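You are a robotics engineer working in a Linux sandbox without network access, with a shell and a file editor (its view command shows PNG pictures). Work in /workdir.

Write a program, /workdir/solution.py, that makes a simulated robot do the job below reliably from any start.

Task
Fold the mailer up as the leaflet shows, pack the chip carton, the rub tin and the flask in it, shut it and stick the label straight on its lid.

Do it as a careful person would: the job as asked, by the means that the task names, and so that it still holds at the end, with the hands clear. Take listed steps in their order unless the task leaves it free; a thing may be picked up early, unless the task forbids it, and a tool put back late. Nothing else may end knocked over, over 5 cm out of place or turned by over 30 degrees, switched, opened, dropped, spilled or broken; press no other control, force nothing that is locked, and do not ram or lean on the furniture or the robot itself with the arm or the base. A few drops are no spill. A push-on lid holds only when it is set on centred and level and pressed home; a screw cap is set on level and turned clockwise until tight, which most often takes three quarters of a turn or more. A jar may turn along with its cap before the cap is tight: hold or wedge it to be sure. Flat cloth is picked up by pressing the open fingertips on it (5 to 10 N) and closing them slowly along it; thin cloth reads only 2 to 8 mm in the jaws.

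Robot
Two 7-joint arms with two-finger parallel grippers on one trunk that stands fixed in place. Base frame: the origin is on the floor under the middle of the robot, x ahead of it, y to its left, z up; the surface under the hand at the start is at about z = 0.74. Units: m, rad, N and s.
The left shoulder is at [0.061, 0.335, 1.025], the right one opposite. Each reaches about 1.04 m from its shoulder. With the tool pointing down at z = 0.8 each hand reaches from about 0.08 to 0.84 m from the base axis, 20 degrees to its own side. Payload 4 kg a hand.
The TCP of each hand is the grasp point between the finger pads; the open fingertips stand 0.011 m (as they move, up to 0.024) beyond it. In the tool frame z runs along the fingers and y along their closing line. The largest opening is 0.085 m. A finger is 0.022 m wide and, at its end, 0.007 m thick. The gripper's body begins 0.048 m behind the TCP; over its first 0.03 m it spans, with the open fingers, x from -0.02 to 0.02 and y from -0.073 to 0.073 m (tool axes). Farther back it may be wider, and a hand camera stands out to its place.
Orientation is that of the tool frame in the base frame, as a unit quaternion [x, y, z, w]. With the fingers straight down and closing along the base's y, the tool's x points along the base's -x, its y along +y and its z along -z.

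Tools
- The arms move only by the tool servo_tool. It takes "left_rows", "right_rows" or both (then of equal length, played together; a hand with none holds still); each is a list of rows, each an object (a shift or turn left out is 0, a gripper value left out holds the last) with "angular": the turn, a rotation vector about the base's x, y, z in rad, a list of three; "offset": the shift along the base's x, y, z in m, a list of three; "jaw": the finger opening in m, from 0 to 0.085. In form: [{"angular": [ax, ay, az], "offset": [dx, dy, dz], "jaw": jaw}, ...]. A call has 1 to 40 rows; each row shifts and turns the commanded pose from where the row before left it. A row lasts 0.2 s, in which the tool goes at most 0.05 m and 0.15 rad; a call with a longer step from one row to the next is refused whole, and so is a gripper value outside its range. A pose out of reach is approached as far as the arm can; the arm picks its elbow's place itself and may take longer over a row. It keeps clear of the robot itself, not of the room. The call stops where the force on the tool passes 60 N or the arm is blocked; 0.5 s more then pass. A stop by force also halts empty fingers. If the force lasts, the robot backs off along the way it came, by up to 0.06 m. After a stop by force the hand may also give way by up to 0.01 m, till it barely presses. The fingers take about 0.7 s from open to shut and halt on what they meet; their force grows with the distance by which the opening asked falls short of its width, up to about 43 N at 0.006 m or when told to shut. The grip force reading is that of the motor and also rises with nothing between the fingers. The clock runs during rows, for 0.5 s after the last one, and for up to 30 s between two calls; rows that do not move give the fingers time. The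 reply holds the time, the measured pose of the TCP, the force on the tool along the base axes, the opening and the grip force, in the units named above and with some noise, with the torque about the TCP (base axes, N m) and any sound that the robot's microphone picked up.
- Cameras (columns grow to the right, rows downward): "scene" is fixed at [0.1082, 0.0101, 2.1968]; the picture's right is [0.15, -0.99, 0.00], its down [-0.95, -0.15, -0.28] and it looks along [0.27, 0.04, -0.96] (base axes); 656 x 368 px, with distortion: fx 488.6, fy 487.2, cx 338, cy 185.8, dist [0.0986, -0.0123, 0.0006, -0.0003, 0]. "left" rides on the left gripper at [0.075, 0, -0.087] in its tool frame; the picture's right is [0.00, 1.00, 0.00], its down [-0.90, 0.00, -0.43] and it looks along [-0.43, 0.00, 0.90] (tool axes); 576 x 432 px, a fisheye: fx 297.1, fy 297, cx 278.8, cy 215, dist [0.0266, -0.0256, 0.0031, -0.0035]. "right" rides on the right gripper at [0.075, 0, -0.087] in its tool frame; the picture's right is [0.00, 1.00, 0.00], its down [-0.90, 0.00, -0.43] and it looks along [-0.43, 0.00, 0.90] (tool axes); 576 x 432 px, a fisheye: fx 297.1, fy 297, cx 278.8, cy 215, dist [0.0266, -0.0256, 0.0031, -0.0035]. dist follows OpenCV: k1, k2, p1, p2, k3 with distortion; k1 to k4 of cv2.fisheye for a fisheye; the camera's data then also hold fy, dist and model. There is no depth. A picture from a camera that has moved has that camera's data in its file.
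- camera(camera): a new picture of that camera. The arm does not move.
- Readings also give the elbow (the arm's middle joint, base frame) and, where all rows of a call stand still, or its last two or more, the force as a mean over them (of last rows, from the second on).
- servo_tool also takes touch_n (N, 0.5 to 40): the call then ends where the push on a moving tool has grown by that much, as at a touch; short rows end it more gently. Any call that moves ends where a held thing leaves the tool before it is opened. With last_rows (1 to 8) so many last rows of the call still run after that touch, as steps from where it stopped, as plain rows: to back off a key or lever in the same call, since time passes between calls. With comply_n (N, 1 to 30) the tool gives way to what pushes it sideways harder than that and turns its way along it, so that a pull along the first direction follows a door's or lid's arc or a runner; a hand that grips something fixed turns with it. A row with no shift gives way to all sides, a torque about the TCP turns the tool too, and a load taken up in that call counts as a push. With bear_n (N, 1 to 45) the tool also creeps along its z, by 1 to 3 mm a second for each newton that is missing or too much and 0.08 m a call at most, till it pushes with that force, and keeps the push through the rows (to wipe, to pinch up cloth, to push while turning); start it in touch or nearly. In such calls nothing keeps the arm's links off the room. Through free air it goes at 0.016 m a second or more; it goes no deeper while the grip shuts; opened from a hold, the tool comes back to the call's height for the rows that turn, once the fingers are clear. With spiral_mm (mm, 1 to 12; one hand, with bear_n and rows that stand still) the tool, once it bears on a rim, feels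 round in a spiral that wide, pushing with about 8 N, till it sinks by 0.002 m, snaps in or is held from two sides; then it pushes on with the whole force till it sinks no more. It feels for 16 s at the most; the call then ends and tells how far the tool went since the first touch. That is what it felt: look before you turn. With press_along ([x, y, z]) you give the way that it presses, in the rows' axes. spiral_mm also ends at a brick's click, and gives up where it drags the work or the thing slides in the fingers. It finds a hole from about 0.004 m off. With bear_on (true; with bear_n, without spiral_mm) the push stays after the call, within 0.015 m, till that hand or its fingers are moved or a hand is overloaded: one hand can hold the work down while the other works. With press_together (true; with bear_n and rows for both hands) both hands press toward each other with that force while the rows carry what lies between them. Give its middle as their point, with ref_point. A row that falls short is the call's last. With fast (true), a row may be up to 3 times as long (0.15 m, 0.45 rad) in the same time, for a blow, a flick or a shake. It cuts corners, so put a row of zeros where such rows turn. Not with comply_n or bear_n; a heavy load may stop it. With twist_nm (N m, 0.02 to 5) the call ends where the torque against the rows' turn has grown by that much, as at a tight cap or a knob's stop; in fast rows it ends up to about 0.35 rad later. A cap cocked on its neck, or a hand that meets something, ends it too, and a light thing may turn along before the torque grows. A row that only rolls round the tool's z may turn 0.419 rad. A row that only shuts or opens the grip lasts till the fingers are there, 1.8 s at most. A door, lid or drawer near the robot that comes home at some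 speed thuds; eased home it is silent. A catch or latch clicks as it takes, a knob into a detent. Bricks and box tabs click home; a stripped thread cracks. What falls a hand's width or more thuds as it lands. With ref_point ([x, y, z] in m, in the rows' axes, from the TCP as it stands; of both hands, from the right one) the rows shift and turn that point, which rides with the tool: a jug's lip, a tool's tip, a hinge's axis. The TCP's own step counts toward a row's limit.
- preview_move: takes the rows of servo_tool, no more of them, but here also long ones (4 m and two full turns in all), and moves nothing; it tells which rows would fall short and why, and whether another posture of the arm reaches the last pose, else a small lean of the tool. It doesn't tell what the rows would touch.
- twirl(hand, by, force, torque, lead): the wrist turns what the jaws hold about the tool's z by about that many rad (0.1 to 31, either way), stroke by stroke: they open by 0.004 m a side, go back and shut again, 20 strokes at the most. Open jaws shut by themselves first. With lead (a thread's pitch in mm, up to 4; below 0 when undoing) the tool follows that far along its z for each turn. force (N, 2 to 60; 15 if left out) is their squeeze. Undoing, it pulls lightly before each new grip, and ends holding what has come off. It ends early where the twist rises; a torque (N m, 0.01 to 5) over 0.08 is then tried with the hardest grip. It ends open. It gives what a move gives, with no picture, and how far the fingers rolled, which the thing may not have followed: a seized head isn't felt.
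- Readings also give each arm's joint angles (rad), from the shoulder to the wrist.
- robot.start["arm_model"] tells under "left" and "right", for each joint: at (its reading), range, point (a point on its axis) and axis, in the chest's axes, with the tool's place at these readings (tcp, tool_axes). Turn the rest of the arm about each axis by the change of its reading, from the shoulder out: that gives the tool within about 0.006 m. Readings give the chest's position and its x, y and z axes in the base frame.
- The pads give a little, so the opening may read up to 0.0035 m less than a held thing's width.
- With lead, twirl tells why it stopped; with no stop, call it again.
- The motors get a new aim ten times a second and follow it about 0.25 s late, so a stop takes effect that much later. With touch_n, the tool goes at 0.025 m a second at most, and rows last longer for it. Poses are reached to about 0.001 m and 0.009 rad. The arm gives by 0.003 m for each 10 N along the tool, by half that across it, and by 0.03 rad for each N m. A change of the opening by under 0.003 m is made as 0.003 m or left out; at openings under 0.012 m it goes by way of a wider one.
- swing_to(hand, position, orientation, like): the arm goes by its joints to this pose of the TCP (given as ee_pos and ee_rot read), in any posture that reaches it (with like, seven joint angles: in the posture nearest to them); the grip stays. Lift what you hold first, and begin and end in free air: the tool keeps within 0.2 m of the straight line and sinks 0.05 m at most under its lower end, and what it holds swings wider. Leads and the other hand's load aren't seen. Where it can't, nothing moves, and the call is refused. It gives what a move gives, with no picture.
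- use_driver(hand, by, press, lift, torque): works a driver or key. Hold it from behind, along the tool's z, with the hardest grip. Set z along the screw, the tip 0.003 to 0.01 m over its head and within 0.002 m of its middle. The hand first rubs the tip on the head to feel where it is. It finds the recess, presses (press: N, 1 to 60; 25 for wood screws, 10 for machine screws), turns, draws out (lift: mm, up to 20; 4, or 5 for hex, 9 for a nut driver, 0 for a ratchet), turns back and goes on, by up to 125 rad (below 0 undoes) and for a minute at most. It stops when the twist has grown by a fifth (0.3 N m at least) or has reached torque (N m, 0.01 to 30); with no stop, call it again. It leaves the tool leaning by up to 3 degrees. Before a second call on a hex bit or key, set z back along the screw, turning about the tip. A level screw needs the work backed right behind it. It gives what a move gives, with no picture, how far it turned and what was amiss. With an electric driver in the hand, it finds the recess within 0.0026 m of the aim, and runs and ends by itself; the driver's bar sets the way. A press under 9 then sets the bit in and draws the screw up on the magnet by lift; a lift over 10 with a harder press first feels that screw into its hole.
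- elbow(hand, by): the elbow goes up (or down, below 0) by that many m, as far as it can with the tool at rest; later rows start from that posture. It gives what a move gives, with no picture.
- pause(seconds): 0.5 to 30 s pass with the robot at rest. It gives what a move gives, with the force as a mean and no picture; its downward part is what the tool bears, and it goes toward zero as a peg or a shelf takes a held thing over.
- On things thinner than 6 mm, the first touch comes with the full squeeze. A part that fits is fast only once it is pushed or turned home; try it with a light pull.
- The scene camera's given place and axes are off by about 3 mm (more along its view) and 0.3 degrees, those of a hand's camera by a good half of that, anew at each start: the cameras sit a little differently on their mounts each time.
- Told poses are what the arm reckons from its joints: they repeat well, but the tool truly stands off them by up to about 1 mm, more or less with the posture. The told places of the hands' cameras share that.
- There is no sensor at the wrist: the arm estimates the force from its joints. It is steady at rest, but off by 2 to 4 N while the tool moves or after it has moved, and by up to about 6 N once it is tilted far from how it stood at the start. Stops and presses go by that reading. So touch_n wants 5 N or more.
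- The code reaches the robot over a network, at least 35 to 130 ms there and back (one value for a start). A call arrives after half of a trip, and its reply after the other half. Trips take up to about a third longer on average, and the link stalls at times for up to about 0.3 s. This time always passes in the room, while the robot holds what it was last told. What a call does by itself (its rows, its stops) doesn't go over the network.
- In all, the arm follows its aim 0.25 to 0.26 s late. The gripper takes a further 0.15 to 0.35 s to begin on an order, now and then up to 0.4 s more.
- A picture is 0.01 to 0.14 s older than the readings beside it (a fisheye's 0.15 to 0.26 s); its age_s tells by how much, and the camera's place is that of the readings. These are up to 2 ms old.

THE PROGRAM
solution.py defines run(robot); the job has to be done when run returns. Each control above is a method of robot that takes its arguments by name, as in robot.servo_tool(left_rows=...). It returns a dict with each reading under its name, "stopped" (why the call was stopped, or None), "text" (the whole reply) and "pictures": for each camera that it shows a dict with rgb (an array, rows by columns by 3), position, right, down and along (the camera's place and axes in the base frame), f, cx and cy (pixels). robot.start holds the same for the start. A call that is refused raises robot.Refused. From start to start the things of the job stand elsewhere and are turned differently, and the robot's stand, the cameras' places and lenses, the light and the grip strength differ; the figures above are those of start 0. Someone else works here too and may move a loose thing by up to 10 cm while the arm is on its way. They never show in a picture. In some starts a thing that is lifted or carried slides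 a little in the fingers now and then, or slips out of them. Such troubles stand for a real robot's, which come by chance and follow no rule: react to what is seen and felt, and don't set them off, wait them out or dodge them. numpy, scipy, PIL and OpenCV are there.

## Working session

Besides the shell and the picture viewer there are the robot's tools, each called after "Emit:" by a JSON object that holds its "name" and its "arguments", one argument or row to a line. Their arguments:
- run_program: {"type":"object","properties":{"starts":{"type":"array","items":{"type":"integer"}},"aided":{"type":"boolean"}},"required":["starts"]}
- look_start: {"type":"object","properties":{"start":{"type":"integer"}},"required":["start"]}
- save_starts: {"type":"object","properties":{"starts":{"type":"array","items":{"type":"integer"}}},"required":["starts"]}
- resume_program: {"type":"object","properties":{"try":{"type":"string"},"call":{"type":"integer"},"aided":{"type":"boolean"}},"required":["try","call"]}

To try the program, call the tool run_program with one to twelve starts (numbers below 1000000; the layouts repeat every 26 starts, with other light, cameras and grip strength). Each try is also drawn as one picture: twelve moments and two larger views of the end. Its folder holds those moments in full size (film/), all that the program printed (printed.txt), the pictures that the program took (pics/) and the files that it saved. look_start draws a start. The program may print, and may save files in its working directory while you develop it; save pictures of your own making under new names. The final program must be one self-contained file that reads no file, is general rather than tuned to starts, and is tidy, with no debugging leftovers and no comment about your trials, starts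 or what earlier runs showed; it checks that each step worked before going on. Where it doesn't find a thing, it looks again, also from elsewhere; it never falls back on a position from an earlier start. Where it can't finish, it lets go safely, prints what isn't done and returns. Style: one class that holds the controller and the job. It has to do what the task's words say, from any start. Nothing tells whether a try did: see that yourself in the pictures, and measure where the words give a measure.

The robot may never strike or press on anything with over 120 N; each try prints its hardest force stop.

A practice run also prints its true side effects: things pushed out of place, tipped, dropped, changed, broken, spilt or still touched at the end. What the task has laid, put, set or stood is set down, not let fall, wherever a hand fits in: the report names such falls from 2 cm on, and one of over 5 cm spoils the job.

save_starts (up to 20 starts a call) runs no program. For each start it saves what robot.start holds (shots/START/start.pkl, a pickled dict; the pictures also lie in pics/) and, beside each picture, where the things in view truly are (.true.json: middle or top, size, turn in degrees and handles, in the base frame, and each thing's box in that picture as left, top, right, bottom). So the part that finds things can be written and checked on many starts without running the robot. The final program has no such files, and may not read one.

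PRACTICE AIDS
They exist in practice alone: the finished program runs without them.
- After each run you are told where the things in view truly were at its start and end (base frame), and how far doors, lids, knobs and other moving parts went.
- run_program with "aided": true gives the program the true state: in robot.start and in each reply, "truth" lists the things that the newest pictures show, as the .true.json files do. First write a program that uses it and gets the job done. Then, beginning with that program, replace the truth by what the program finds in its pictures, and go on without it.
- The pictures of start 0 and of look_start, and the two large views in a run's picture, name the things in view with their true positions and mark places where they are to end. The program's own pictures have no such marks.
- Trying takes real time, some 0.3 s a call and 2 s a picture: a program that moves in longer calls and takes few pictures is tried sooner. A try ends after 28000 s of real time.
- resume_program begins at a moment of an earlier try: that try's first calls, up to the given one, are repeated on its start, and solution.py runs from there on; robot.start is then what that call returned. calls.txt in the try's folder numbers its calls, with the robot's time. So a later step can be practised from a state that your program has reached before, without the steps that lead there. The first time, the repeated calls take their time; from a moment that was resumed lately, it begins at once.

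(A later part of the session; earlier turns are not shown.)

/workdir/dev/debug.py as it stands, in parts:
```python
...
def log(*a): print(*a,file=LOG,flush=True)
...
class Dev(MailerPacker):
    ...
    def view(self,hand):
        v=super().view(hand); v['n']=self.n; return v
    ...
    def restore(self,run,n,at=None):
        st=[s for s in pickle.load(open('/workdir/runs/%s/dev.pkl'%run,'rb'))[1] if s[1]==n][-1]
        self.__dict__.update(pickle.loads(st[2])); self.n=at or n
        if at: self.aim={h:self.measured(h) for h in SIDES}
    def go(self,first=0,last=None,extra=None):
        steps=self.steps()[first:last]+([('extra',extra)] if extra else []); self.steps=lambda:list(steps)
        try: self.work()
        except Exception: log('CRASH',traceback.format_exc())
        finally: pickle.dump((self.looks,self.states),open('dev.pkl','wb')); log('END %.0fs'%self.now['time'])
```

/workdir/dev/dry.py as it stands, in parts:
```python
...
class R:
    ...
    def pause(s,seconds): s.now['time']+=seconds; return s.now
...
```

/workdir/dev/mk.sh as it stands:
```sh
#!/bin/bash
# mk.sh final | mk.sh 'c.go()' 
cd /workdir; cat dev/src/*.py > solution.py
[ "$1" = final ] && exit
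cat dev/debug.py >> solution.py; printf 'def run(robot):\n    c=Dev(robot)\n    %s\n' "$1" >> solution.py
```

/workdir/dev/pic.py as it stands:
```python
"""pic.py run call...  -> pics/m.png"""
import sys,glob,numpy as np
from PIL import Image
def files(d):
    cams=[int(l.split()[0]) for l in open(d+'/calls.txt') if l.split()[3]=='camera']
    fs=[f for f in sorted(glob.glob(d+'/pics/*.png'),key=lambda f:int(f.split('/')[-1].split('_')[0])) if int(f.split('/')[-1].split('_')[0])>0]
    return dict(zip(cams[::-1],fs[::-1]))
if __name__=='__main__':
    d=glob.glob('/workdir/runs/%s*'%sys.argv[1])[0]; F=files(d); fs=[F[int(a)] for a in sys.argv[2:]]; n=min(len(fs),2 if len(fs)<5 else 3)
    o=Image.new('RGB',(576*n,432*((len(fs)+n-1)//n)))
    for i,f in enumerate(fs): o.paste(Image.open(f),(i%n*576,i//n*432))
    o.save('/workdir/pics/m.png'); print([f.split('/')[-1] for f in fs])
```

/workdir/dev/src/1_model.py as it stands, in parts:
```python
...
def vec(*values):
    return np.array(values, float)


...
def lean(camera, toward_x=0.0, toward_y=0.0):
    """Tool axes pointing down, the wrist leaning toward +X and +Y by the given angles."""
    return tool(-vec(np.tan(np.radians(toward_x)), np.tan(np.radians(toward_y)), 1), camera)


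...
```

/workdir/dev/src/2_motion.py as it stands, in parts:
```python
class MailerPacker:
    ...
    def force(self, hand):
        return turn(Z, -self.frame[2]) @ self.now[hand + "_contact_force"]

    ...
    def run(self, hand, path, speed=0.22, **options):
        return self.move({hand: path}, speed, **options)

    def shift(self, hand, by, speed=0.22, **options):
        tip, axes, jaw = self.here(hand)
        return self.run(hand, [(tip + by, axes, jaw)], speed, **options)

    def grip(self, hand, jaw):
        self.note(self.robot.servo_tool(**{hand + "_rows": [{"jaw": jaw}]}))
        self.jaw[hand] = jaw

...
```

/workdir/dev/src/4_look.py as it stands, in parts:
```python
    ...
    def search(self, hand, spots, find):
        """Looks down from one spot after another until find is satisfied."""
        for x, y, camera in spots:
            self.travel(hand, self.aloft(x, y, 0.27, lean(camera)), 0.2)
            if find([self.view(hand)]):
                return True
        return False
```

Emit:
{"name": "run_program", "arguments": {
  "starts": [30,38,42,47,33,51],
  "aided": true
}}

```text
start 30: the program ran to its end; ended at 870 s after 372 calls; force stops 0; side effects: none; picture: runs/061_start30/film.png
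truly, at the start (base frame, m): mailer middle [0.528, -0.062, 0.741], turned -130.0 degrees; chip carton middle [0.697, 0.254, 0.748], turned -51.0 degrees; mailer inside top [0.531, -0.065, 0.743], turned -130.0 degrees; rub tin middle [0.398, 0.31, 0.748], turned 2.0 degrees; flask middle [0.585, 0.297, 0.748], turned -66.0 degrees; label middle [0.405, -0.372, 0.815], turned -86.0 degrees; mailer left front ear middle [0.535, 0.091, 0.741], turned to -0.0 degrees (shut 90.0, open 0.0); mailer right back ear middle [0.52, -0.215, 0.741], turned to 0.0 degrees (shut 90.0, open 0.0); mailer right outer wall middle [0.441, -0.164, 0.741], turned to -0.0 degrees (shut 90.0, open 0.0); mailer left inner wall middle [0.664, 0.099, 0.741], turned to 0.0 degrees (shut 90.0, open 0.0); mailer left wall top middle [0.639, 0.07, 0.741], turned to 0.0 degrees (shut 90.0, open 0.0); mailer right wall top middle [0.416, -0.194, 0.741], turned to 0.0 degrees (shut 90.0, open 0.0); label feeder middle [0.439, -0.369, 0.777], turned -86.0 degrees; mailer left outer wall middle [0.614, 0.04, 0.741], turned to -0.0 degrees (shut 90.0, open 0.0); mailer right inner wall middle [0.391, -0.223, 0.741], turned to 0.0 degrees (shut 90.0, open 0.0); mailer right lid wing middle [0.597, -0.27, 0.741], turned to 0.0 degrees (shut 90.0, open 0.0)
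truly, at the end (base frame, m): mailer middle [0.452, 0.097, 0.741], turned -90.0 degrees; chip carton middle [0.697, 0.254, 0.748], turned -51.0 degrees; mailer inside top [0.456, 0.097, 0.743], turned -90.0 degrees; rub tin middle [0.398, 0.31, 0.748], turned 2.0 degrees; flask middle [0.585, 0.297, 0.748], turned -66.0 degrees; label middle [0.405, -0.372, 0.815], turned -86.0 degrees; mailer left wall top middle [0.451, 0.193, 0.813], turned to 83.3 degrees (shut 90.0, open 0.0); mailer left front ear middle [0.417, 0.192, 0.777], turned to 89.5 degrees (shut 90.0, open 0.0); mailer left inner wall middle [0.451, 0.189, 0.778], turned to 96.0 degrees (shut 90.0, open 0.0); mailer left outer wall middle [0.451, 0.196, 0.777], turned to 89.6 degrees (shut 90.0, open 0.0); mailer right lid wing middle [0.51, -0.016, 0.87], turned to 0.0 degrees (shut 90.0, open 0.0); mailer front wall middle [0.391, 0.097, 0.777], turned to 88.0 degrees (shut 90.0, open 0.0); mailer left lid wing middle [0.508, 0.211, 0.87], turned to 0.8 degrees (shut 90.0, open 0.0); mailer lid middle [0.509, 0.098, 0.87], turned to 0.1 degrees (shut 90.0, open 0.0); mailer tuck flap middle [0.509, 0.098, 0.959], turned to -0.0 degrees (shut 90.0, open 0.0); mailer right inner wall middle [0.453, -0.066, 0.788], turned to -8.7 degrees (shut 90.0, open 0.0)
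truly, parts that move: mailer left front ear turns from 90 (shut) to 0 (open) degrees: -0 at the start, -64.3 to 152.2 on the way, 89.5 at the end; mailer right back ear turns from 90 (shut) to 0 (open) degrees: 0 at the start, -66 to 151.5 on the way, 58.6 at the end; mailer right outer wall turns from 90 (shut) to 0 (open) degrees: -0 at the start, -1.3 to 90.4 on the way, 3.6 at the end; mailer left inner wall turns from 90 (shut) to 0 (open) degrees: 0 at the start, 0 to 109.5 on the way, 96 at the end; mailer left wall top turns from 90 (shut) to 0 (open) degrees: 0 at the start, 0 to 91.8 on the way, 83.3 at the end; mailer right wall top turns from 90 (shut) to 0 (open) degrees: 0 at the start, -0.9 to 168.5 on the way, 100.9 at the end; mailer left outer wall turns from 90 (shut) to 0 (open) degrees: -0 at the start, -0 to 90.3 on the way, 89.6 at the end; mailer right inner wall turns from 90 (shut) to 0 (open) degrees: 0 at the start, -73.5 to 137.8 on the way, -8.7 at the end
Stopped: couldn't roll the right side over. Not done: close the right side, pack the goods, shut the lid, stick the label on.

start 38: the program ran to its end; ended at 1568 s after 898 calls; force stops 0; side effects: none; picture: runs/061_start38/film.png
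truly, at the start (base frame, m): mailer middle [0.522, -0.122, 0.741], turned 128.0 degrees; chip carton middle [0.414, 0.208, 0.748], turned 55.0 degrees; mailer inside top [0.519, -0.125, 0.743], turned 128.0 degrees; rub tin middle [0.291, 0.163, 0.748], turned 93.0 degrees; flask middle [0.604, 0.177, 0.748], turned 173.0 degrees; label middle [0.419, -0.484, 0.815], turned -79.0 degrees; mailer left back ear middle [0.524, -0.275, 0.741], turned to 0.0 degrees (shut 90.0, open 0.0); mailer back wall middle [0.448, -0.181, 0.741], turned to -0.0 degrees (shut 90.0, open 0.0); mailer left outer wall middle [0.605, -0.228, 0.741], turned to -0.0 degrees (shut 90.0, open 0.0); mailer left lid wing middle [0.445, -0.328, 0.741], turned to 0.0 degrees (shut 90.0, open 0.0); mailer lid middle [0.375, -0.238, 0.741], turned to -0.0 degrees (shut 90.0, open 0.0); mailer left wall top middle [0.629, -0.258, 0.741], turned to 0.0 degrees (shut 90.0, open 0.0); mailer left inner wall middle [0.653, -0.288, 0.741], turned to 0.0 degrees (shut 90.0, open 0.0); mailer right back ear middle [0.374, -0.085, 0.741], turned to 0.0 degrees (shut 90.0, open 0.0); mailer left front ear middle [0.67, -0.16, 0.741], turned to -0.0 degrees (shut 90.0, open 0.0); mailer front wall middle [0.596, -0.064, 0.741], turned to 0.0 degrees (shut 90.0, open 0.0)
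truly, at the end (base frame, m): mailer middle [0.522, -0.122, 0.741], turned 128.0 degrees; chip carton middle [0.419, 0.331, 0.748], turned 56.0 degrees; mailer inside top [0.519, -0.125, 0.743], turned 128.0 degrees; rub tin middle [0.291, 0.163, 0.748], turned 93.0 degrees; flask middle [0.604, 0.177, 0.748], turned 173.0 degrees; label middle [0.419, -0.484, 0.815], turned -79.0 degrees; label feeder middle [0.453, -0.478, 0.777], turned -79.0 degrees; mailer right front ear middle [0.52, 0.031, 0.741], turned to -0.0 degrees (shut 90.0, open 0.0); mailer right outer wall middle [0.439, -0.017, 0.741], turned to -0.0 degrees (shut 90.0, open 0.0); mailer right wall top middle [0.415, 0.013, 0.741], turned to 0.0 degrees (shut 90.0, open 0.0); mailer left lid wing middle [0.445, -0.328, 0.741], turned to 0.0 degrees (shut 90.0, open 0.0); mailer right inner wall middle [0.391, 0.043, 0.741], turned to 0.0 degrees (shut 90.0, open 0.0); mailer front wall middle [0.596, -0.064, 0.741], turned to 0.0 degrees (shut 90.0, open 0.0); mailer left back ear middle [0.524, -0.275, 0.741], turned to 0.0 degrees (shut 90.0, open 0.0); mailer right back ear middle [0.374, -0.085, 0.741], turned to 0.0 degrees (shut 90.0, open 0.0); mailer left inner wall middle [0.653, -0.288, 0.741], turned to 0.0 degrees (shut 90.0, open 0.0)
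truly, parts that move: mailer left back ear turns from 90 (shut) to 0 (open) degrees: 0 at the start, 0 to 0 on the way, 0 at the end; mailer back wall turns from 90 (shut) to 0 (open) degrees: -0 at the start, -0 to -0 on the way, -0 at the end; mailer left outer wall turns from 90 (shut) to 0 (open) degrees: -0 at the start, -0 to -0 on the way, -0 at the end; mailer left lid wing turns from 90 (shut) to 0 (open) degrees: 0 at the start, 0 to 0 on the way, 0 at the end; mailer lid turns from 90 (shut) to 0 (open) degrees: -0 at the start, -0 to -0 on the way, -0 at the end; mailer left wall top turns from 90 (shut) to 0 (open) degrees: 0 at the start, 0 to 0 on the way, 0 at the end; mailer left inner wall turns from 90 (shut) to 0 (open) degrees: 0 at the start, 0 to 0 on the way, 0 at the end; mailer right back ear turns from 90 (shut) to 0 (open) degrees: 0 at the start, 0 to 0 on the way, 0 at the end
ldn't move the flask aside
Trying to move the flask aside: the flask doesn't stay in view
Trying to move the flask aside: the flask doesn't stay in view
Trying to move the flask aside: the flask doesn't stay in view
Trying to slide the blank square: couldn't move the flask aside
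Trying to move the flask aside: the flask doesn't stay in view
Trying to move the flask aside: the flask doesn't stay in view
Trying to move the flask aside: the flask doesn't stay in view
Trying to slide the blank square: couldn't move the flask aside
Trying to move the flask aside: the flask doesn't stay in view
Trying to move the flask aside: the flask doesn't stay in view
Trying to move the flask aside: the flask doesn't stay in view
Trying to slide the blank square: couldn't move the flask aside
Trying to move the flask aside: the flask doesn't stay in view
Trying to move the flask aside: the flask doesn't stay in view
Trying to move the flask aside: the flask doesn't stay in view
Trying to slide the blank square: couldn't move the flask aside
Trying to move the flask aside: the flask doesn't stay in view
Trying to move the flask aside: the flask doesn't stay in view
Trying to move the flask aside: the flask doesn't stay in view
Trying to slide the blank square: couldn't move the flask aside
Trying to move the flask aside: the flask doesn't stay in view
Trying to move the flask aside: the flask doesn't stay in view
Trying to move the flask aside: the flask doesn't stay in view
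Trying to slide the blank square: couldn't move the flask aside
Trying to move the flask aside: the flask doesn't stay in view
Trying to move the flask aside: the flask doesn't stay in view
Trying to move the flask aside: the flask doesn't stay in view
Trying to slide the blank square: couldn't move the flask aside
Trying to move the flask aside: the flask doesn't stay in view
Trying to move the flask aside: the flask doesn't stay in view
Trying to move the flask aside: the flask doesn't stay in view
Trying to slide the blank square: couldn't move the flask aside
Trying to move the flask aside: the flask doesn't stay in view
Trying to move the flask aside: the flask doesn't stay in view
Trying to move the flask aside: the flask doesn't stay in view
Trying to slide the blank square: couldn't move the flask aside
Stopped: couldn't slide the blank square. Not done: lay the blank out, raise the front and back walls, close the left side, close the right side, pack the goods, shut the lid, stick the label on.

start 42: the program ran to its end; ended at 650 s after 261 calls; force stops 0; side effects: none; picture: runs/061_start42/film.png
truly, at the start (base frame, m): mailer middle [0.449, -0.054, 0.741], turned -55.0 degrees; chip carton middle [0.421, 0.408, 0.748], turned -88.0 degrees; mailer inside top [0.452, -0.052, 0.743], turned -55.0 degrees; rub tin middle [0.314, 0.234, 0.748], turned 13.0 degrees; flask middle [0.485, 0.285, 0.748], turned 155.0 degrees; label middle [0.425, -0.351, 0.815], turned -121.0 degrees; mailer right outer wall middle [0.525, -0.164, 0.741], turned to -0.0 degrees (shut 90.0, open 0.0); mailer right wall top middle [0.547, -0.196, 0.741], turned to 0.0 degrees (shut 90.0, open 0.0); mailer right inner wall middle [0.569, -0.228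, 0.741], turned to 0.0 degrees (shut 90.0, open 0.0); mailer right front ear middle [0.441, -0.207, 0.741], turned to -0.0 degrees (shut 90.0, open 0.0); mailer right back ear middle [0.594, -0.101, 0.741], turned to 0.0 degrees (shut 90.0, open 0.0); mailer left lid wing middle [0.539, 0.146, 0.741], turned to 0.0 degrees (shut 90.0, open 0.0); mailer front wall middle [0.371, -0.108, 0.741], turned to 0.0 degrees (shut 90.0, open 0.0); label feeder middle [0.455, -0.369, 0.777], turned -121.0 degrees; mailer back wall middle [0.527, 0.0, 0.741], turned to -0.0 degrees (shut 90.0, open 0.0); mailer left back ear middle [0.456, 0.099, 0.741], turned to 0.0 degrees (shut 90.0, open 0.0)
truly, at the end (base frame, m): mailer middle [0.453, 0.014, 0.741], turned -90.0 degrees; chip carton middle [0.421, 0.408, 0.748], turned -88.0 degrees; mailer inside top [0.457, 0.014, 0.743], turned -90.0 degrees; rub tin middle [0.332, 0.518, 0.748], turned 14.0 degrees; flask middle [0.529, 0.362, 0.748], turned 155.0 degrees; label middle [0.425, -0.351, 0.815], turned -121.0 degrees; mailer right front ear middle [0.378, -0.103, 0.775], turned to -34.6 degrees (shut 90.0, open 0.0); mailer front wall middle [0.393, 0.014, 0.777], turned to 88.2 degrees (shut 90.0, open 0.0); mailer left lid wing middle [0.529, 0.127, 0.869], turned to 1.0 degrees (shut 90.0, open 0.0); mailer right lid wing middle [0.529, -0.1, 0.869], turned to 0.0 degrees (shut 90.0, open 0.0); mailer right outer wall middle [0.453, -0.12, 0.742], turned to 0.1 degrees (shut 90.0, open 0.0); mailer lid middle [0.529, 0.014, 0.869], turned to 0.6 degrees (shut 90.0, open 0.0); mailer right wall top middle [0.453, -0.159, 0.742], turned to -0.6 degrees (shut 90.0, open 0.0); mailer right back ear middle [0.532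, -0.103, 0.773], turned to -35.7 degrees (shut 90.0, open 0.0); mailer back wall middle [0.517, 0.014, 0.777], turned to 82.2 degrees (shut 90.0, open 0.0); mailer tuck flap middle [0.54, 0.014, 0.957], turned to -0.0 degrees (shut 90.0, open 0.0)
truly, parts that move: mailer right outer wall turns from 90 (shut) to 0 (open) degrees: -0 at the start, -0.1 to 0.1 on the way, 0.1 at the end; mailer right wall top turns from 90 (shut) to 0 (open) degrees: 0 at the start, -0.9 to 0 on the way, -0.6 at the end; mailer right inner wall turns from 90 (shut) to 0 (open) degrees: 0 at the start, 0 to 1 on the way, 0.7 at the end; mailer right front ear turns from 90 (shut) to 0 (open) degrees: -0 at the start, -71.9 to -0 on the way, -34.6 at the end; mailer right back ear turns from 90 (shut) to 0 (open) degrees: 0 at the start, -70.7 to 0.1 on the way, -35.7 at the end; mailer left lid wing turns from 90 (shut) to 0 (open) degrees: 0 at the start, 0 to 1.3 on the way, 1 at the end; mailer front wall turns from 90 (shut) to 0 (open) degrees: 0 at the start, 0 to 161.3 on the way, 88.2 at the end; mailer back wall turns from 90 (shut) to 0 (open) degrees: -0 at the start, -0 to 160.6 on the way, 82.2 at the end
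Stopped: couldn't fold the left ears in. Not done: close the left side, close the right side, pack the goods, shut the lid, stick the label on.

start 47: the program ran to its end; ended at 747 s after 314 calls; force stops 0; side effects: none; picture: runs/061_start47/film.png
truly, at the start (base frame, m): mailer middle [0.418, 0.033, 0.741], turned -102.0 degrees; chip carton middle [0.747, 0.308, 0.748], turned 159.0 degrees; mailer inside top [0.422, 0.033, 0.743], turned -102.0 degrees; rub tin middle [0.49, 0.402, 0.748], turned 150.0 degrees; flask middle [0.633, 0.218, 0.748], turned 173.0 degrees; label middle [0.619, -0.308, 0.815], turned -125.0 degrees; mailer left inner wall middle [0.461, 0.24, 0.741], turned to 0.0 degrees (shut 90.0, open 0.0); mailer left wall top middle [0.453, 0.203, 0.741], turned to 0.0 degrees (shut 90.0, open 0.0); mailer right back ear middle [0.485, -0.104, 0.741], turned to 0.0 degrees (shut 90.0, open 0.0); mailer left outer wall middle [0.445, 0.165, 0.741], turned to -0.0 degrees (shut 90.0, open 0.0); mailer right outer wall middle [0.391, -0.098, 0.741], turned to -0.0 degrees (shut 90.0, open 0.0); mailer right wall top middle [0.383, -0.136, 0.741], turned to 0.0 degrees (shut 90.0, open 0.0); mailer left back ear middle [0.534, 0.133, 0.741], turned to 0.0 degrees (shut 90.0, open 0.0); mailer back wall middle [0.511, 0.014, 0.741], turned to -0.0 degrees (shut 90.0, open 0.0); mailer right inner wall middle [0.375, -0.173, 0.741], turned to 0.0 degrees (shut 90.0, open 0.0); mailer right lid wing middle [0.579, -0.116, 0.741], turned to 0.0 degrees (shut 90.0, open 0.0)
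truly, at the end (base frame, m): mailer middle [0.448, 0.168, 0.741], turned -90.0 degrees; chip carton middle [0.747, 0.308, 0.748], turned 159.0 degrees; mailer inside top [0.452, 0.168, 0.743], turned -90.0 degrees; rub tin middle [0.49, 0.402, 0.748], turned 150.0 degrees; flask middle [0.604, 0.306, 0.748], turned 173.0 degrees; label middle [0.619, -0.308, 0.815], turned -125.0 degrees; mailer left wall top middle [0.448, 0.263, 0.813], turned to 78.5 degrees (shut 90.0, open 0.0); mailer left front ear middle [0.415, 0.263, 0.776], turned to 89.5 degrees (shut 90.0, open 0.0); mailer left inner wall middle [0.448, 0.259, 0.779], turned to 100.8 degrees (shut 90.0, open 0.0); mailer left outer wall middle [0.448, 0.266, 0.777], turned to 89.7 degrees (shut 90.0, open 0.0); mailer front wall middle [0.388, 0.168, 0.777], turned to 88.5 degrees (shut 90.0, open 0.0); mailer right lid wing middle [0.51, 0.054, 0.87], turned to 0.0 degrees (shut 90.0, open 0.0); mailer left lid wing middle [0.51, 0.281, 0.87], turned to 0.9 degrees (shut 90.0, open 0.0); mailer lid middle [0.51, 0.168, 0.87], turned to 0.0 degrees (shut 90.0, open 0.0); mailer tuck flap middle [0.512, 0.168, 0.959], turned to -0.0 degrees (shut 90.0, open 0.0); mailer back wall middle [0.508, 0.168, 0.777], turned to 88.8 degrees (shut 90.0, open 0.0)
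truly, parts that move: mailer left inner wall turns from 90 (shut) to 0 (open) degrees: 0 at the start, 0 to 132 on the way, 100.8 at the end; mailer left wall top turns from 90 (shut) to 0 (open) degrees: 0 at the start, -1.5 to 80.1 on the way, 78.5 at the end; mailer right back ear turns from 90 (shut) to 0 (open) degrees: 0 at the start, -68.4 to 151.7 on the way, 90.6 at the end; mailer left outer wall turns from 90 (shut) to 0 (open) degrees: -0 at the start, -0 to 90.4 on the way, 89.7 at the end; mailer right outer wall turns from 90 (shut) to 0 (open) degrees: -0 at the start, -0.6 to 0.4 on the way, 0.2 at the end; mailer right wall top turns from 90 (shut) to 0 (open) degrees: 0 at the start, -0.8 to 0 on the way, -0.5 at the end; mailer left back ear turns from 90 (shut) to 0 (open) degrees: 0 at the start, -68.4 to 150.2 on the way, 89.5 at the end; mailer back wall turns from 90 (shut) to 0 (open) degrees: -0 at the start, -0 to 160.1 on the way, 88.8 at the end
Stopped: couldn't fold the right ears in. Not done: close the right side, pack the goods, shut the lid, stick the label on.

start 33: the program ran to its end; ended at 603 s after 261 calls; force stops 0; side effects: none; picture: runs/061_start33/film.png
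truly, at the start (base frame, m): mailer middle [0.442, -0.174, 0.741], turned -111.0 degrees; chip carton middle [0.55, 0.31, 0.748], turned 117.0 degrees; mailer inside top [0.446, -0.175, 0.743], turned -111.0 degrees; rub tin middle [0.454, 0.132, 0.748], turned 119.0 degrees; flask middle [0.616, 0.154, 0.748], turned -140.0 degrees; label middle [0.663, -0.434, 0.815], turned -125.0 degrees; mailer back wall middle [0.53, -0.209, 0.741], turned to -0.0 degrees (shut 90.0, open 0.0); mailer left inner wall middle [0.519, 0.022, 0.741], turned to 0.0 degrees (shut 90.0, open 0.0); mailer right back ear middle [0.485, -0.321, 0.741], turned to 0.0 degrees (shut 90.0, open 0.0); mailer left wall top middle [0.505, -0.013, 0.741], turned to 0.0 degrees (shut 90.0, open 0.0); mailer left front ear middle [0.4, -0.027, 0.741], turned to -0.0 degrees (shut 90.0, open 0.0); mailer lid middle [0.617, -0.243, 0.741], turned to -0.0 degrees (shut 90.0, open 0.0); mailer right outer wall middle [0.393, -0.299, 0.741], turned to -0.0 degrees (shut 90.0, open 0.0); mailer left outer wall middle [0.491, -0.049, 0.741], turned to -0.0 degrees (shut 90.0, open 0.0); mailer right lid wing middle [0.575, -0.348, 0.741], turned to 0.0 degrees (shut 90.0, open 0.0); mailer left back ear middle [0.573, -0.095, 0.741], turned to 0.0 degrees (shut 90.0, open 0.0)
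truly, at the end (base frame, m): mailer middle [0.46, -0.02, 0.741], turned -93.0 degrees; chip carton middle [0.55, 0.31, 0.748], turned 117.0 degrees; mailer inside top [0.464, -0.021, 0.743], turned -93.0 degrees; rub tin middle [0.422, 0.332, 0.748], turned 120.0 degrees; flask middle [0.669, 0.234, 0.748], turned -139.0 degrees; label middle [0.663, -0.434, 0.815], turned -125.0 degrees; mailer right front ear middle [0.381, -0.134, 0.775], turned to -32.1 degrees (shut 90.0, open 0.0); mailer front wall middle [0.4, -0.018, 0.777], turned to 87.9 degrees (shut 90.0, open 0.0); mailer left lid wing middle [0.542, 0.09, 0.869], turned to 1.1 degrees (shut 90.0, open 0.0); mailer right lid wing middle [0.532, -0.137, 0.869], turned to 0.0 degrees (shut 90.0, open 0.0); mailer right outer wall middle [0.454, -0.154, 0.742], turned to 0.0 degrees (shut 90.0, open 0.0); mailer lid middle [0.538, -0.024, 0.869], turned to 0.6 degrees (shut 90.0, open 0.0); mailer right wall top middle [0.453, -0.193, 0.742], turned to -0.5 degrees (shut 90.0, open 0.0); mailer back wall middle [0.525, -0.023, 0.777], turned to 81.5 degrees (shut 90.0, open 0.0); mailer right back ear middle [0.534, -0.141, 0.773], turned to -33.7 degrees (shut 90.0, open 0.0); mailer left front ear middle [0.431, 0.077, 0.777], turned to 88.7 degrees (shut 90.0, open 0.0)
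truly, parts that move: mailer back wall turns from 90 (shut) to 0 (open) degrees: -0 at the start, -0 to 158.5 on the way, 81.5 at the end; mailer left inner wall turns from 90 (shut) to 0 (open) degrees: 0 at the start, -0.1 to 1.2 on the way, 0.6 at the end; mailer right back ear turns from 90 (shut) to 0 (open) degrees: 0 at the start, -66.2 to 0.2 on the way, -33.7 at the end; mailer left wall top turns from 90 (shut) to 0 (open) degrees: 0 at the start, -0.1 to 1.2 on the way, 0.6 at the end; mailer left front ear turns from 90 (shut) to 0 (open) degrees: -0 at the start, -68.4 to 152.6 on the way, 88.7 at the end; mailer lid turns from 90 (shut) to 0 (open) degrees: -0 at the start, -0 to 1.4 on the way, 0.6 at the end; mailer right outer wall turns from 90 (shut) to 0 (open) degrees: -0 at the start, -1.2 to 0.1 on the way, 0 at the end; mailer left outer wall turns from 90 (shut) to 0 (open) degrees: -0 at the start, -0 to 0.5 on the way, 0.3 at the end
Stopped: couldn't fold the left ears in. Not done: close the left side, close the right side, pack the goods, shut the lid, stick the label on.

start 51: the program ran to its end; ended at 1045 s after 444 calls; force stops 0; side effects: none; picture: runs/061_start51/film.png
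truly, at the start (base frame, m): mailer middle [0.513, -0.008, 0.741], turned -115.0 degrees; chip carton middle [0.76, 0.327, 0.748], turned 36.0 degrees; mailer inside top [0.517, -0.009, 0.743], turned -115.0 degrees; rub tin middle [0.513, 0.253, 0.748], turned -140.0 degrees; flask middle [0.734, 0.181, 0.748], turned 92.0 degrees; label middle [0.665, -0.4, 0.815], turned -60.0 degrees; mailer right wall top middle [0.441, -0.165, 0.741], turned to 0.0 degrees (shut 90.0, open 0.0); mailer right outer wall middle [0.457, -0.129, 0.741], turned to -0.0 degrees (shut 90.0, open 0.0); mailer left front ear middle [0.479, 0.141, 0.741], turned to -0.0 degrees (shut 90.0, open 0.0); mailer right inner wall middle [0.425, -0.2, 0.741], turned to 0.0 degrees (shut 90.0, open 0.0); mailer right front ear middle [0.378, -0.079, 0.741], turned to -0.0 degrees (shut 90.0, open 0.0); mailer left inner wall middle [0.601, 0.184, 0.741], turned to 0.0 degrees (shut 90.0, open 0.0); mailer left wall top middle [0.585, 0.15, 0.741], turned to 0.0 degrees (shut 90.0, open 0.0); mailer right back ear middle [0.547, -0.157, 0.741], turned to 0.0 degrees (shut 90.0, open 0.0); mailer left outer wall middle [0.569, 0.114, 0.741], turned to -0.0 degrees (shut 90.0, open 0.0); mailer front wall middle [0.428, 0.032, 0.741], turned to 0.0 degrees (shut 90.0, open 0.0)
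truly, at the end (base frame, m): mailer middle [0.466, 0.096, 0.741], turned -88.0 degrees; chip carton middle [0.76, 0.327, 0.748], turned 36.0 degrees; mailer inside top [0.47, 0.096, 0.743], turned -88.0 degrees; rub tin middle [0.512, 0.335, 0.748], turned -140.0 degrees; flask middle [0.646, 0.383, 0.748], turned 93.0 degrees; label middle [0.665, -0.4, 0.815], turned -60.0 degrees; mailer left wall top middle [0.463, 0.191, 0.813], turned to 77.9 degrees (shut 90.0, open 0.0); mailer left front ear middle [0.43, 0.19, 0.776], turned to 89.5 degrees (shut 90.0, open 0.0); mailer left inner wall middle [0.463, 0.187, 0.779], turned to 101.4 degrees (shut 90.0, open 0.0); mailer left outer wall middle [0.463, 0.194, 0.777], turned to 89.7 degrees (shut 90.0, open 0.0); mailer front wall middle [0.406, 0.094, 0.777], turned to 88.4 degrees (shut 90.0, open 0.0); mailer left lid wing middle [0.522, 0.211, 0.87], turned to 0.8 degrees (shut 90.0, open 0.0); mailer lid middle [0.525, 0.097, 0.87], turned to -0.1 degrees (shut 90.0, open 0.0); mailer back wall middle [0.525, 0.097, 0.777], turned to 89.9 degrees (shut 90.0, open 0.0); mailer tuck flap middle [0.526, 0.097, 0.959], turned to 0.0 degrees (shut 90.0, open 0.0); mailer right inner wall middle [0.471, -0.082, 0.794], turned to -18.1 degrees (shut 90.0, open 0.0)
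truly, parts that move: mailer right wall top turns from 90 (shut) to 0 (open) degrees: 0 at the start, -0.9 to 169.2 on the way, 68.1 at the end; mailer right outer wall turns from 90 (shut) to 0 (open) degrees: -0 at the start, -0.1 to 90.4 on the way, 2.3 at the end; mailer left front ear turns from 90 (shut) to 0 (open) degrees: -0 at the start, -64 to 153.5 on the way, 89.5 at the end; mailer right inner wall turns from 90 (shut) to 0 (open) degrees: 0 at the start, -76.7 to 138.4 on the way, -18.1 at the end; mailer right front ear turns from 90 (shut) to 0 (open) degrees: -0 at the start, -64 to 156.1 on the way, 75.6 at the end; mailer left inner wall turns from 90 (shut) to 0 (open) degrees: 0 at the start, 0 to 113.5 on the way, 101.4 at the end; mailer left wall top turns from 90 (shut) to 0 (open) degrees: 0 at the start, 0 to 88.9 on the way, 77.9 at the end; mailer right back ear turns from 90 (shut) to 0 (open) degrees: 0 at the start, -64.6 to 152.3 on the way, 85.5 at the end
Stopped: the mailer doesn't look as it should. Not done: close the right side, pack the goods, shut the lid, stick the label on.
```

```bash
cd /workdir/dev; for r in 061_start42 061_start47; do ./S $r | grep -v "^Trying" | cut -c1-200 | tail -16; done; grep -n "GOODS" ../runs/061_start38/log.txt | sed -n 4,14p
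```

```text
== stand the front wall up @170 380.4s
  [197, 199] 453,14,-90 err (-0.4,-0.0,-0.0) 0.92 fw=95/93 bw=95/95 l=1/1 lfe=-34/-35 lbe=-36/-36 rfe=-35/-35 rbe=-35/-36
  [197, 199] 453,14,-90 err (-0.4,-0.0,-0.0) 0.90 fw=95/93 bw=95/95 l=1/1 lfe=-35/-35 lbe=-36/-36 rfe=-35/-35 rbe=-35/-36
== fold the left ears in @199 439.0s
  [204, 206] 453,13,-90 err (1.1,-0.3,-0.0) 0.86 fw=96/93 bw=95/95 l=2/1 lfe=-35/-35 lbe=-35/-36 rfe=-35/-35 rbe=-37/-36
  [216] 453,15,-90 err (-1.1,-0.4,-0.2) 0.97 fw=91/88 bw=92/89 l=-2/1 lfe=-36/-35 lbe=-36/-36 rfe=-35/-35 rbe=-37/-36
  [230] 453,15,-90 err (-0.7,-0.3,-0.2) 0.97 fw=91/88 bw=86/84 l=-2/1 lfe=92/87 lbe=92/85 rfe=-35/-35 rbe=-37/-36
  [230] 453,15,-90 err (-0.7,-0.2,-0.2) 0.97 fw=91/88 bw=86/84 l=-2/1 lfe=0/87 lbe=59/85 rfe=-35/-35 rbe=-37/-36
== fold the left ears in @230 528.6s
  [245] 452,15,-90 err (-0.5,-1.3,-0.2) 0.95 fw=91/88 bw=85/82 l=-2/1 lfe=92/87 lbe=92/88 rfe=-34/-35 rbe=-37/-36
  [245] 452,15,-90 err (-0.5,-1.2,-0.2) 0.96 fw=91/88 bw=85/82 l=-2/1 lfe=0/87 lbe=59/88 rfe=-35/-35 rbe=-37/-36
== fold the left ears in @245 590.9s
  [259] 452,14,-90 err (-0.3,-1.3,-0.2) 0.97 fw=91/88 bw=85/82 l=-2/1 lfe=92/89 lbe=93/88 rfe=-35/-35 rbe=-37/-36
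  [259] 452,14,-90 err (-0.2,-1.3,-0.2) 0.98 fw=91/88 bw=85/82 l=-2/1 lfe=0/89 lbe=60/88 rfe=-35/-35 rbe=-37/-36
 END 650s
Stopped: couldn't fold the left ears in. Not done: close the left side, close the right side, pack the goods, shut the lid, stick the label on.
243 524s roll_side<act !! heard: click, click | bw=87 liw=100 lwt=80
  [250] 448,58,-90 err (0.9,0.3,0.1) 0.86 fw=92/88 bw=84/88 l=8/0 lfe=92/90 lbe=93/90 low=89/90 lwt=82/79 liw=98/100 rfe=-35/-35 rbe=-37/-34
  [250] 448,58,-89 err (0.6,-0.0,0.9) 0.93 fw=92/88 bw=86/88 l=4/0 lfe=92/90 lbe=93/90 low=89/90 lwt=82/79 liw=98/100 rfe=-36/-35 rbe=-37/-34
== fold the right ears in @250 539.8s
  [255, 257] 448,58,-90 err (-0.2,0.4,0.2) 0.93 l=-2/0 rfe=-35/-35 rbe=-35/-34
  [268] 449,167,-90 err (1.2,-0.1,0.2) 0.98 l=-2/0 rfe=-34/-35 rbe=-35/-34
  [283] 448,167,-90 err (0.6,-0.7,-0.1) 0.96 l=-1/0 rfe=92/88 rbe=93/88
  [283] 448,168,-90 err (0.5,-0.7,-0.1) 0.97 l=-1/0 rfe=0/88 rbe=56/88
== fold the right ears in @283 629.9s
  [298] 449,167,-90 err (0.6,-0.5,-0.1) 0.98 l=-1/0 rfe=92/89 rbe=93/90
  [298] 449,167,-90 err (0.5,-0.5,-0.1) 0.98 l=-1/0 rfe=0/89 rbe=57/90
== fold the right ears in @298 691.3s
  [312] 448,168,-90 err (0.3,-0.6,-0.1) 0.98 l=-1/0 rfe=92/89 rbe=93/91
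  [312] 448,168,-90 err (0.2,-0.6,-0.1) 0.98 l=-1/0 rfe=0/89 rbe=57/91
 END 747s
Stopped: couldn't fold the right ears in. Not done: close the right side, pack the goods, shut the lid, stick the label on.
32:  GOODS [40] carton:(0.5,-2.6,1.0)
35:  GOODS [43] flask:(-1.2,4.0,4.0)
37:  GOODS [46] flask:-
39:  GOODS [49] flask:(-1.2,4.0,4.0)
41:  GOODS [52] flask:-
43:  GOODS [55] flask:(-1.2,4.0,4.0)
45:  GOODS [58] flask:-
47:  GOODS [61] flask:(-1.2,4.0,4.0)
49:  GOODS [64] flask:-
51:  GOODS [67] flask:(-1.2,4.0,4.0)
54:  GOODS [69] flask:(-1.2,4.0,4.0)
```

```bash
cd /workdir/dev; for r in 061_start30 061_start51; do ./S $r | grep -n "== roll"; done; python pic.py 061_start38 43 46;  ./S -r 061_start30 215 320 | grep -v "FIT\|travel<post\|fold_ears" | cut -c1-140
```

```text
25:== roll the left side over @200 449.9s
37:== roll the right side over @270 640.0s
40:== roll the right side over @296 697.3s
45:== roll the right side over @324 762.3s
48:== roll the right side over @342 807.9s
31:== roll the left side over @265 587.5s
43:== roll the right side over @338 803.2s
46:== roll the right side over @366 860.5s
52:== roll the right side over @387 908.8s
56:== roll the right side over @410 964.7s
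['056_left.png', '060_left.png']
215 484s roll_side<act l(-94,4,22) F(-5,-10,43) o9.4 !! heard: click, click | liw=100 lwt=81
216 487s roll_side<act  | bw=87 liw=96 lwt=85
217 489s roll_side<act l(-94,5,21) F(0,-2,5) o9.4
218 490s roll_side<act l(-94,5,22) F(1,1,-2) o25.4
219 491s roll_side<act l(-94,5,110) F(-1,-1,-6) o25.4
== fold the right ears in @222 494.7s
223 497s let_go<take_handle r(49,-59,44) F(-1,1,-0) o30.0
224 498s let_go<take_handle r(70,-61,101) F(-1,0,1) o30.0
230 511s travel<take_handle l(-66,-63,87) F(-1,-2,1) o45.2
233 513s take_handle<carry l(-50,-62,43) F(-0,0,-2) o45.2
234 515s take_handle<carry l(-51,-59,44) F(-0,-1,-2) o20.3
235 516s take_handle<carry l(-51,-59,44) F(-0,-1,-2) o2.7
236 518s carry<steady l(-160,-65,44) F(1,2,-1) o2.7  | mailer(452,95,742,-90,0)
240 526s rise<travel r(455,-31,300) F(-0,-0,1)
== fold the right ears in @254 578.7s
266 631s rise<travel r(119,-23,300) F(-1,0,0)
== roll the right side over @270 640.0s
271 643s travel<lift_side r(258,-1,5) F(0,1,2)
272 644s lift_side<roll_side r(251,1,1) F(4,0,6)
273 647s lift_side<roll_side l(-53,-60,44) F(-6,-1,-0) o2.7 r(240,1,29) F(6,2,1)  | mailer(451,98,742,-90,0) riw=12 rwt=13
274 648s lift_side<roll_side r(219,0,57) F(3,1,2)  | riw=31 row=4 rwt=18
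275 650s lift_side<roll_side r(189,-1,83) F(1,-1,1)  | riw=47 row=15
276 652s lift_side<roll_side r(255,0,58) F(0,2,0)  | mailer(452,95,742,-90,0) riw=20 rwt=6
277 654s roll_side<act r(260,-1,12) F(1,-0,1)  | row=0
278 659s roll_side<act l(-51,-60,44) F(-0,2,-0) o2.7 r(58,-1,124) F(1,0,2)  | riw=36 rwt=14
279 663s roll_side<act r(72,-0,78) F(-0,-1,1) o72.5  | riw=69 row=89 rwt=19
280 665s roll_side<act r(73,-0,44) F(-0,1,2) o55.0  | riw=107
281 668s roll_side<act r(88,-1,30) F(-3,-0,2) o37.1  | riw=138 rwt=17
282 670s roll_side<act r(93,4,22) F(1,-2,1) o15.2  | riw=126 rwt=48
283 672s roll_side<act r(94,4,22) F(-1,-1,-0) o9.4  | riw=122 rwt=57
284 673s roll_side<act r(94,4,22) F(9,-8,35) o9.4  | rwt=59
285 674s roll_side<act r(94,4,22) F(10,-9,39) o9.4  | riw=120
286 678s roll_side<act  | rwt=61
287 678s roll_side<act r(94,4,21) F(10,-10,44) o9.4
288 682s roll_side<act  | riw=116 rwt=64
289 685s roll_side<act  | riw=114 rwt=66
290 689s roll_side<act  | riw=112 rwt=68
291 690s roll_side<act r(93,5,20) F(2,-3,5) o9.7
292 692s roll_side<act r(94,4,21) F(-1,1,1) o25.4  | rwt=58
293 694s roll_side<act r(93,4,108) F(-0,-0,0) o25.4  | riw=73 rwt=39
== roll the right side over @296 697.3s
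297 700s travel<lift_side r(258,-0,6) F(-1,-0,1)  | row=52
298 702s lift_side<roll_side r(249,1,1) F(3,0,7)
299 704s lift_side<roll_side r(236,0,30) F(-1,2,3)
300 706s lift_side<roll_side r(218,1,57) F(-1,-1,2)
301 708s lift_side<roll_side r(189,0,83) F(-1,1,0)
302 710s lift_side<roll_side r(255,0,58) F(-0,-1,-0)
303 712s roll_side<act r(259,0,12) F(-1,-0,0)
304 717s roll_side<act r(58,1,123) F(-0,1,2)
305 720s roll_side<act r(71,1,79) F(-1,-1,3) o69.8  | riw=79 row=48
306 724s roll_side<act r(75,1,47) F(4,1,6) o59.7  | mailer(452,98,742,-90,0) rbe=123 rfe=120 riw=76 row=56 rwt=43
307 726s roll_side<act r(88,3,38) F(1,2,13) o43.7  | rfe=116
308 728s roll_side<act r(93,5,36) F(4,-1,20) o42.9  | rbe=118 rfe=108 riw=47 row=48 rwt=72
309 730s roll_side<act l(-51,-60,45) F(-1,-4,-2) o2.7 r(95,6,35) F(3,-1,20) o42.5  | rfe=103 riw=45 row=43 rwt=75
310 732s roll_side<act r(91,7,31) F(5,-3,42) o56.2  | rbe=125 rfe=90 riw=37 row=39 rwt=84
311 736s roll_side<act  | rfe=84 riw=47 rwt=75
312 736s roll_side<act r(91,7,30) F(4,-3,42) o61.6  | rbe=128
313 740s roll_side<act  | riw=53 row=36 rwt=70
314 743s roll_side<act  | riw=56
315 745s roll_side<act r(91,7,28) F(4,-1,39) o69.8  | rbe=130
316 748s roll_side<act  | row=33
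317 751s roll_side<act l(-52,-60,43) F(-2,2,-5) o3.1 r(98,8,32) F(3,1,7) o43.3 !! stopped in row 5 (right hand): the held thing left the too
318 752s roll_side<act r(96,10,32) F(11,2,21) o37.8  | rbe=113 rfe=110 riw=50 rwt=73
319 757s roll_side<act r(95,9,32) F(11,2,21) o37.8  | rfe=113
320 758s roll_side<act r(89,5,113) F(-0,0,0) o35.1 !! stopped in row 3 (right hand): the held thing left the tool; the commanded pose is now
```

View /workdir/pics/m.png

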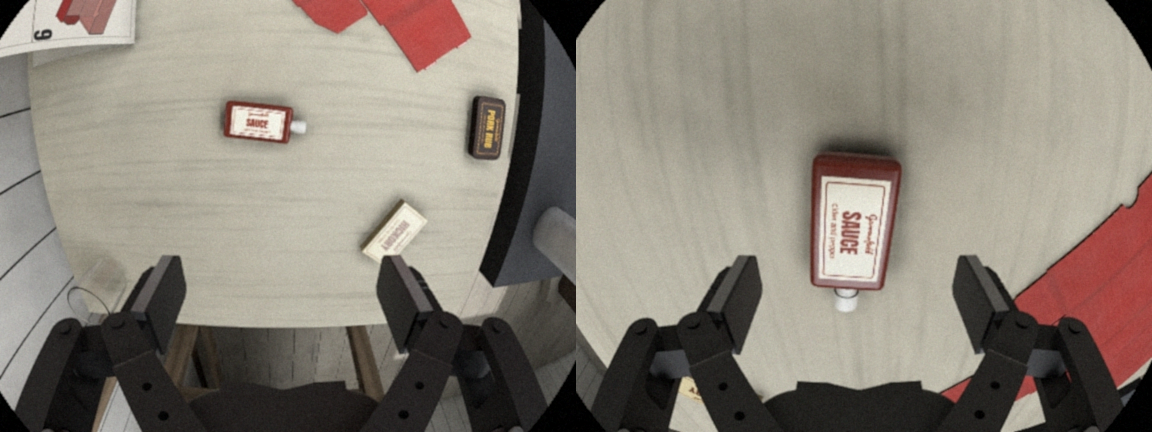

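```bash
cd /workdir/dev; cat > R <<'E'
#!/usr/bin/env python
"""R runprefix... : one line per roll attempt: (outer,top,inner) after each call"""
import sys,glob,re
for p in sys.argv[1:]:
  for d in sorted(glob.glob('/workdir/runs/%s*'%p)):
    st={}; cur=None
    for l in open(d+'/log.txt'):
        if l.startswith('==') or l.startswith('END'):
            if cur: print(' '.join(cur))
            cur=[d.split('/')[-1].replace('start',''),l.split()[3][0].upper()+re.search(r'@\d+',l).group(0)] if 'roll the' in l else None; last=None
            if cur: s=l.split()[3][0]
        if l[0].isdigit():
            for k,v in re.findall(r'(\w+)=(-?\d+)',l): st[k]=v
            if cur and ('roll_side' in l or 'seat' in l):
                now='%s/%s/%s'%tuple(st.get(s+k,'0') for k in('ow','wt','iw')); f=re.search(s+r'\([^)]*\) F\(\S+,(-?\d+)\)',l)
                now+=('F'+f.group(1) if f and int(f.group(1))>12 else '')+('*' if 'click' in l else '')
                if now!=last: cur.append(now)
                last=now
E
chmod +x R; ./R 055 056 057 058 061 | cut -c1-260
```

```text
057_0 L@203 0/0/0 3/10/9 7/24/15 0/6/-2 0/6/-2F32 0/6/-2
057_0 L@224 0/6/-2 0/21/9 5/29/14 0/8/-1 0/8/-1F33 0/8/-1
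057_0 L@246 0/8/-1 4/21/7 13/26/10 32/26/10 11/11/1 90/29/12 90/73/12 88/91/33 88/91/68 90/78/102 90/78/102F39 90/78/102F17 90/78/102
057_17 L@185 0/0/0 4/9/9 13/16/15 27/28/15 8/10/1 90/29/12 90/73/12 90/88/35 90/91/68 90/69/108 90/69/111 90/81/99F28* 90/81/99
057_17 R@239 0/0/0 2/11/11 5/28/16 -1/7/0 -1/7/0F27 -1/7/0
057_17 R@259 -1/7/0 2/22/11 12/26/13 30/26/13 30/11/3 10/11/3 10/29/14 90/70/14 90/98/21 90/98/58 90/69/106 90/69/110 90/81/99F28* 90/81/99
061_30 L@200 0/0/0 3/12/11 6/28/17 14/46/17 0/19/5 86/37/12 86/69/15 89/89/32 89/92/65 89/69/109 89/78/102F37 89/81/100F43* 89/85/96
061_30 R@270 0/0/0 0/13/12 4/18/31 15/18/47 15/6/20 0/6/20 0/14/36 89/19/69 89/19/107 89/17/138 89/48/126 89/57/122 89/59/122F35 89/59/120F39 89/61/120 89/61/120F44 89/64/116 89/66/114 89/68/112 89/58/112 89/39/73
061_30 R@296 52/39/73 48/39/79 56/43/76 56/43/76F13 48/72/47F20 43/75/45F20 39/84/37F42 39/75/47 39/75/47F42 36/70/53 36/70/56 36/70/56F39 33/70/56 37/57/67 37/73/50F21 37/41/54
061_30 R@324 37/41/54 48/41/54 30/98/25 22/105/20F16 17/144/-21F24 0/162/-51F13 0/168/-56F45 0/168/-74F16 0/140/-20 0/140/-9
061_30 R@342 11/102/-9 8/102/-9 8/102/-9F18 6/102/-9F23 6/102/-9F27 6/102/-9F32 4/102/-9
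061_47 L@202 0/0/0 0/12/12 0/15/39 0/-2/16 90/9/37 90/14/76 90/9/115 90/24/132 90/54/123 90/58/123 90/58/119F23 90/61/119F24 90/61/117 90/63/117F24 90/65/115 90/65/115F26 90/69/111 90/72/108F31 90/79/102 90/75/104 90/71/108
061_47 L@231 90/71/108 90/47/79 90/57/102 90/62/118 90/69/111F32 90/75/105 90/75/105F34 90/80/100* 90/80/100
061_51 L@265 0/0/0 0/12/12 6/27/17 14/46/17 0/20/5 85/38/12 89/68/16 89/85/36 89/89/68 89/69/110 89/66/114 89/66/114F39 89/66/114F45 89/71/109 89/74/106 89/78/102 89/78/102* 89/78/102
061_51 R@338 0/0/0 0/12/13 4/16/34 14/16/50 14/4/22 0/4/22 0/12/40 87/16/75 90/14/110 90/14/138 90/49/126 90/57/122 90/60/120F37 90/60/120F39 90/62/118 90/62/118F40 90/64/115 90/64/115F40 90/68/112 90/68/112F40 90/72/108 90/59/108 90/40/74
061_51 R@366 90/40/74 51/40/74 32/105/16 32/120/0 29/140/-21F20 24/154/-35F27 20/154/-35F23 1/168/-74F13 1/168/-74F45 1/168/-77F20 1/166/-46 1/103/-17
061_51 R@387 15/103/-17 12/103/-17F25 12/103/-17F29 12/103/-17 12/103/-17F34 12/103/-17 6/103/-17F34 6/103/-17 6/103/-17F40 8/103/-17
061_51 R@410 8/103/-17 12/103/-17 12/103/-17F18 12/103/-17F17 12/103/-17F15 12/103/-17F19 12/103/-17F25 12/103/-17 7/82/-19
```

```bash
cd /workdir/dev; cat > /tmp/x.py <<'E'
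c.restore('061_start30',270,283); h='right'; s=1; c.jaw[h]=0.0
    def t():
        c.grip(h,0.013); c.view(h)
        R=lean(-Y,0,-14)
        c.run(h,[(vec(0.094,0.012,0.02),R,0.013)],0.03)
        for z in (0.014,0.011,0.008,0.005,0.002,-0.001,-0.004):
            c.run(h,[(vec(0.094,0.012,z),R,0.013)],0.02)
            if 'click' in c.now['text'] or c.force(h)[2]>42: break
        c.view(h); c.pause(2); c.shift(h,0.012*Z,0.03); c.grip(h,0.025); c.shift(h,0.09*Z)
    c.go(0,0,t)
E
./mk.sh "$(cat /tmp/x.py)"
```

```text
(no output)
```

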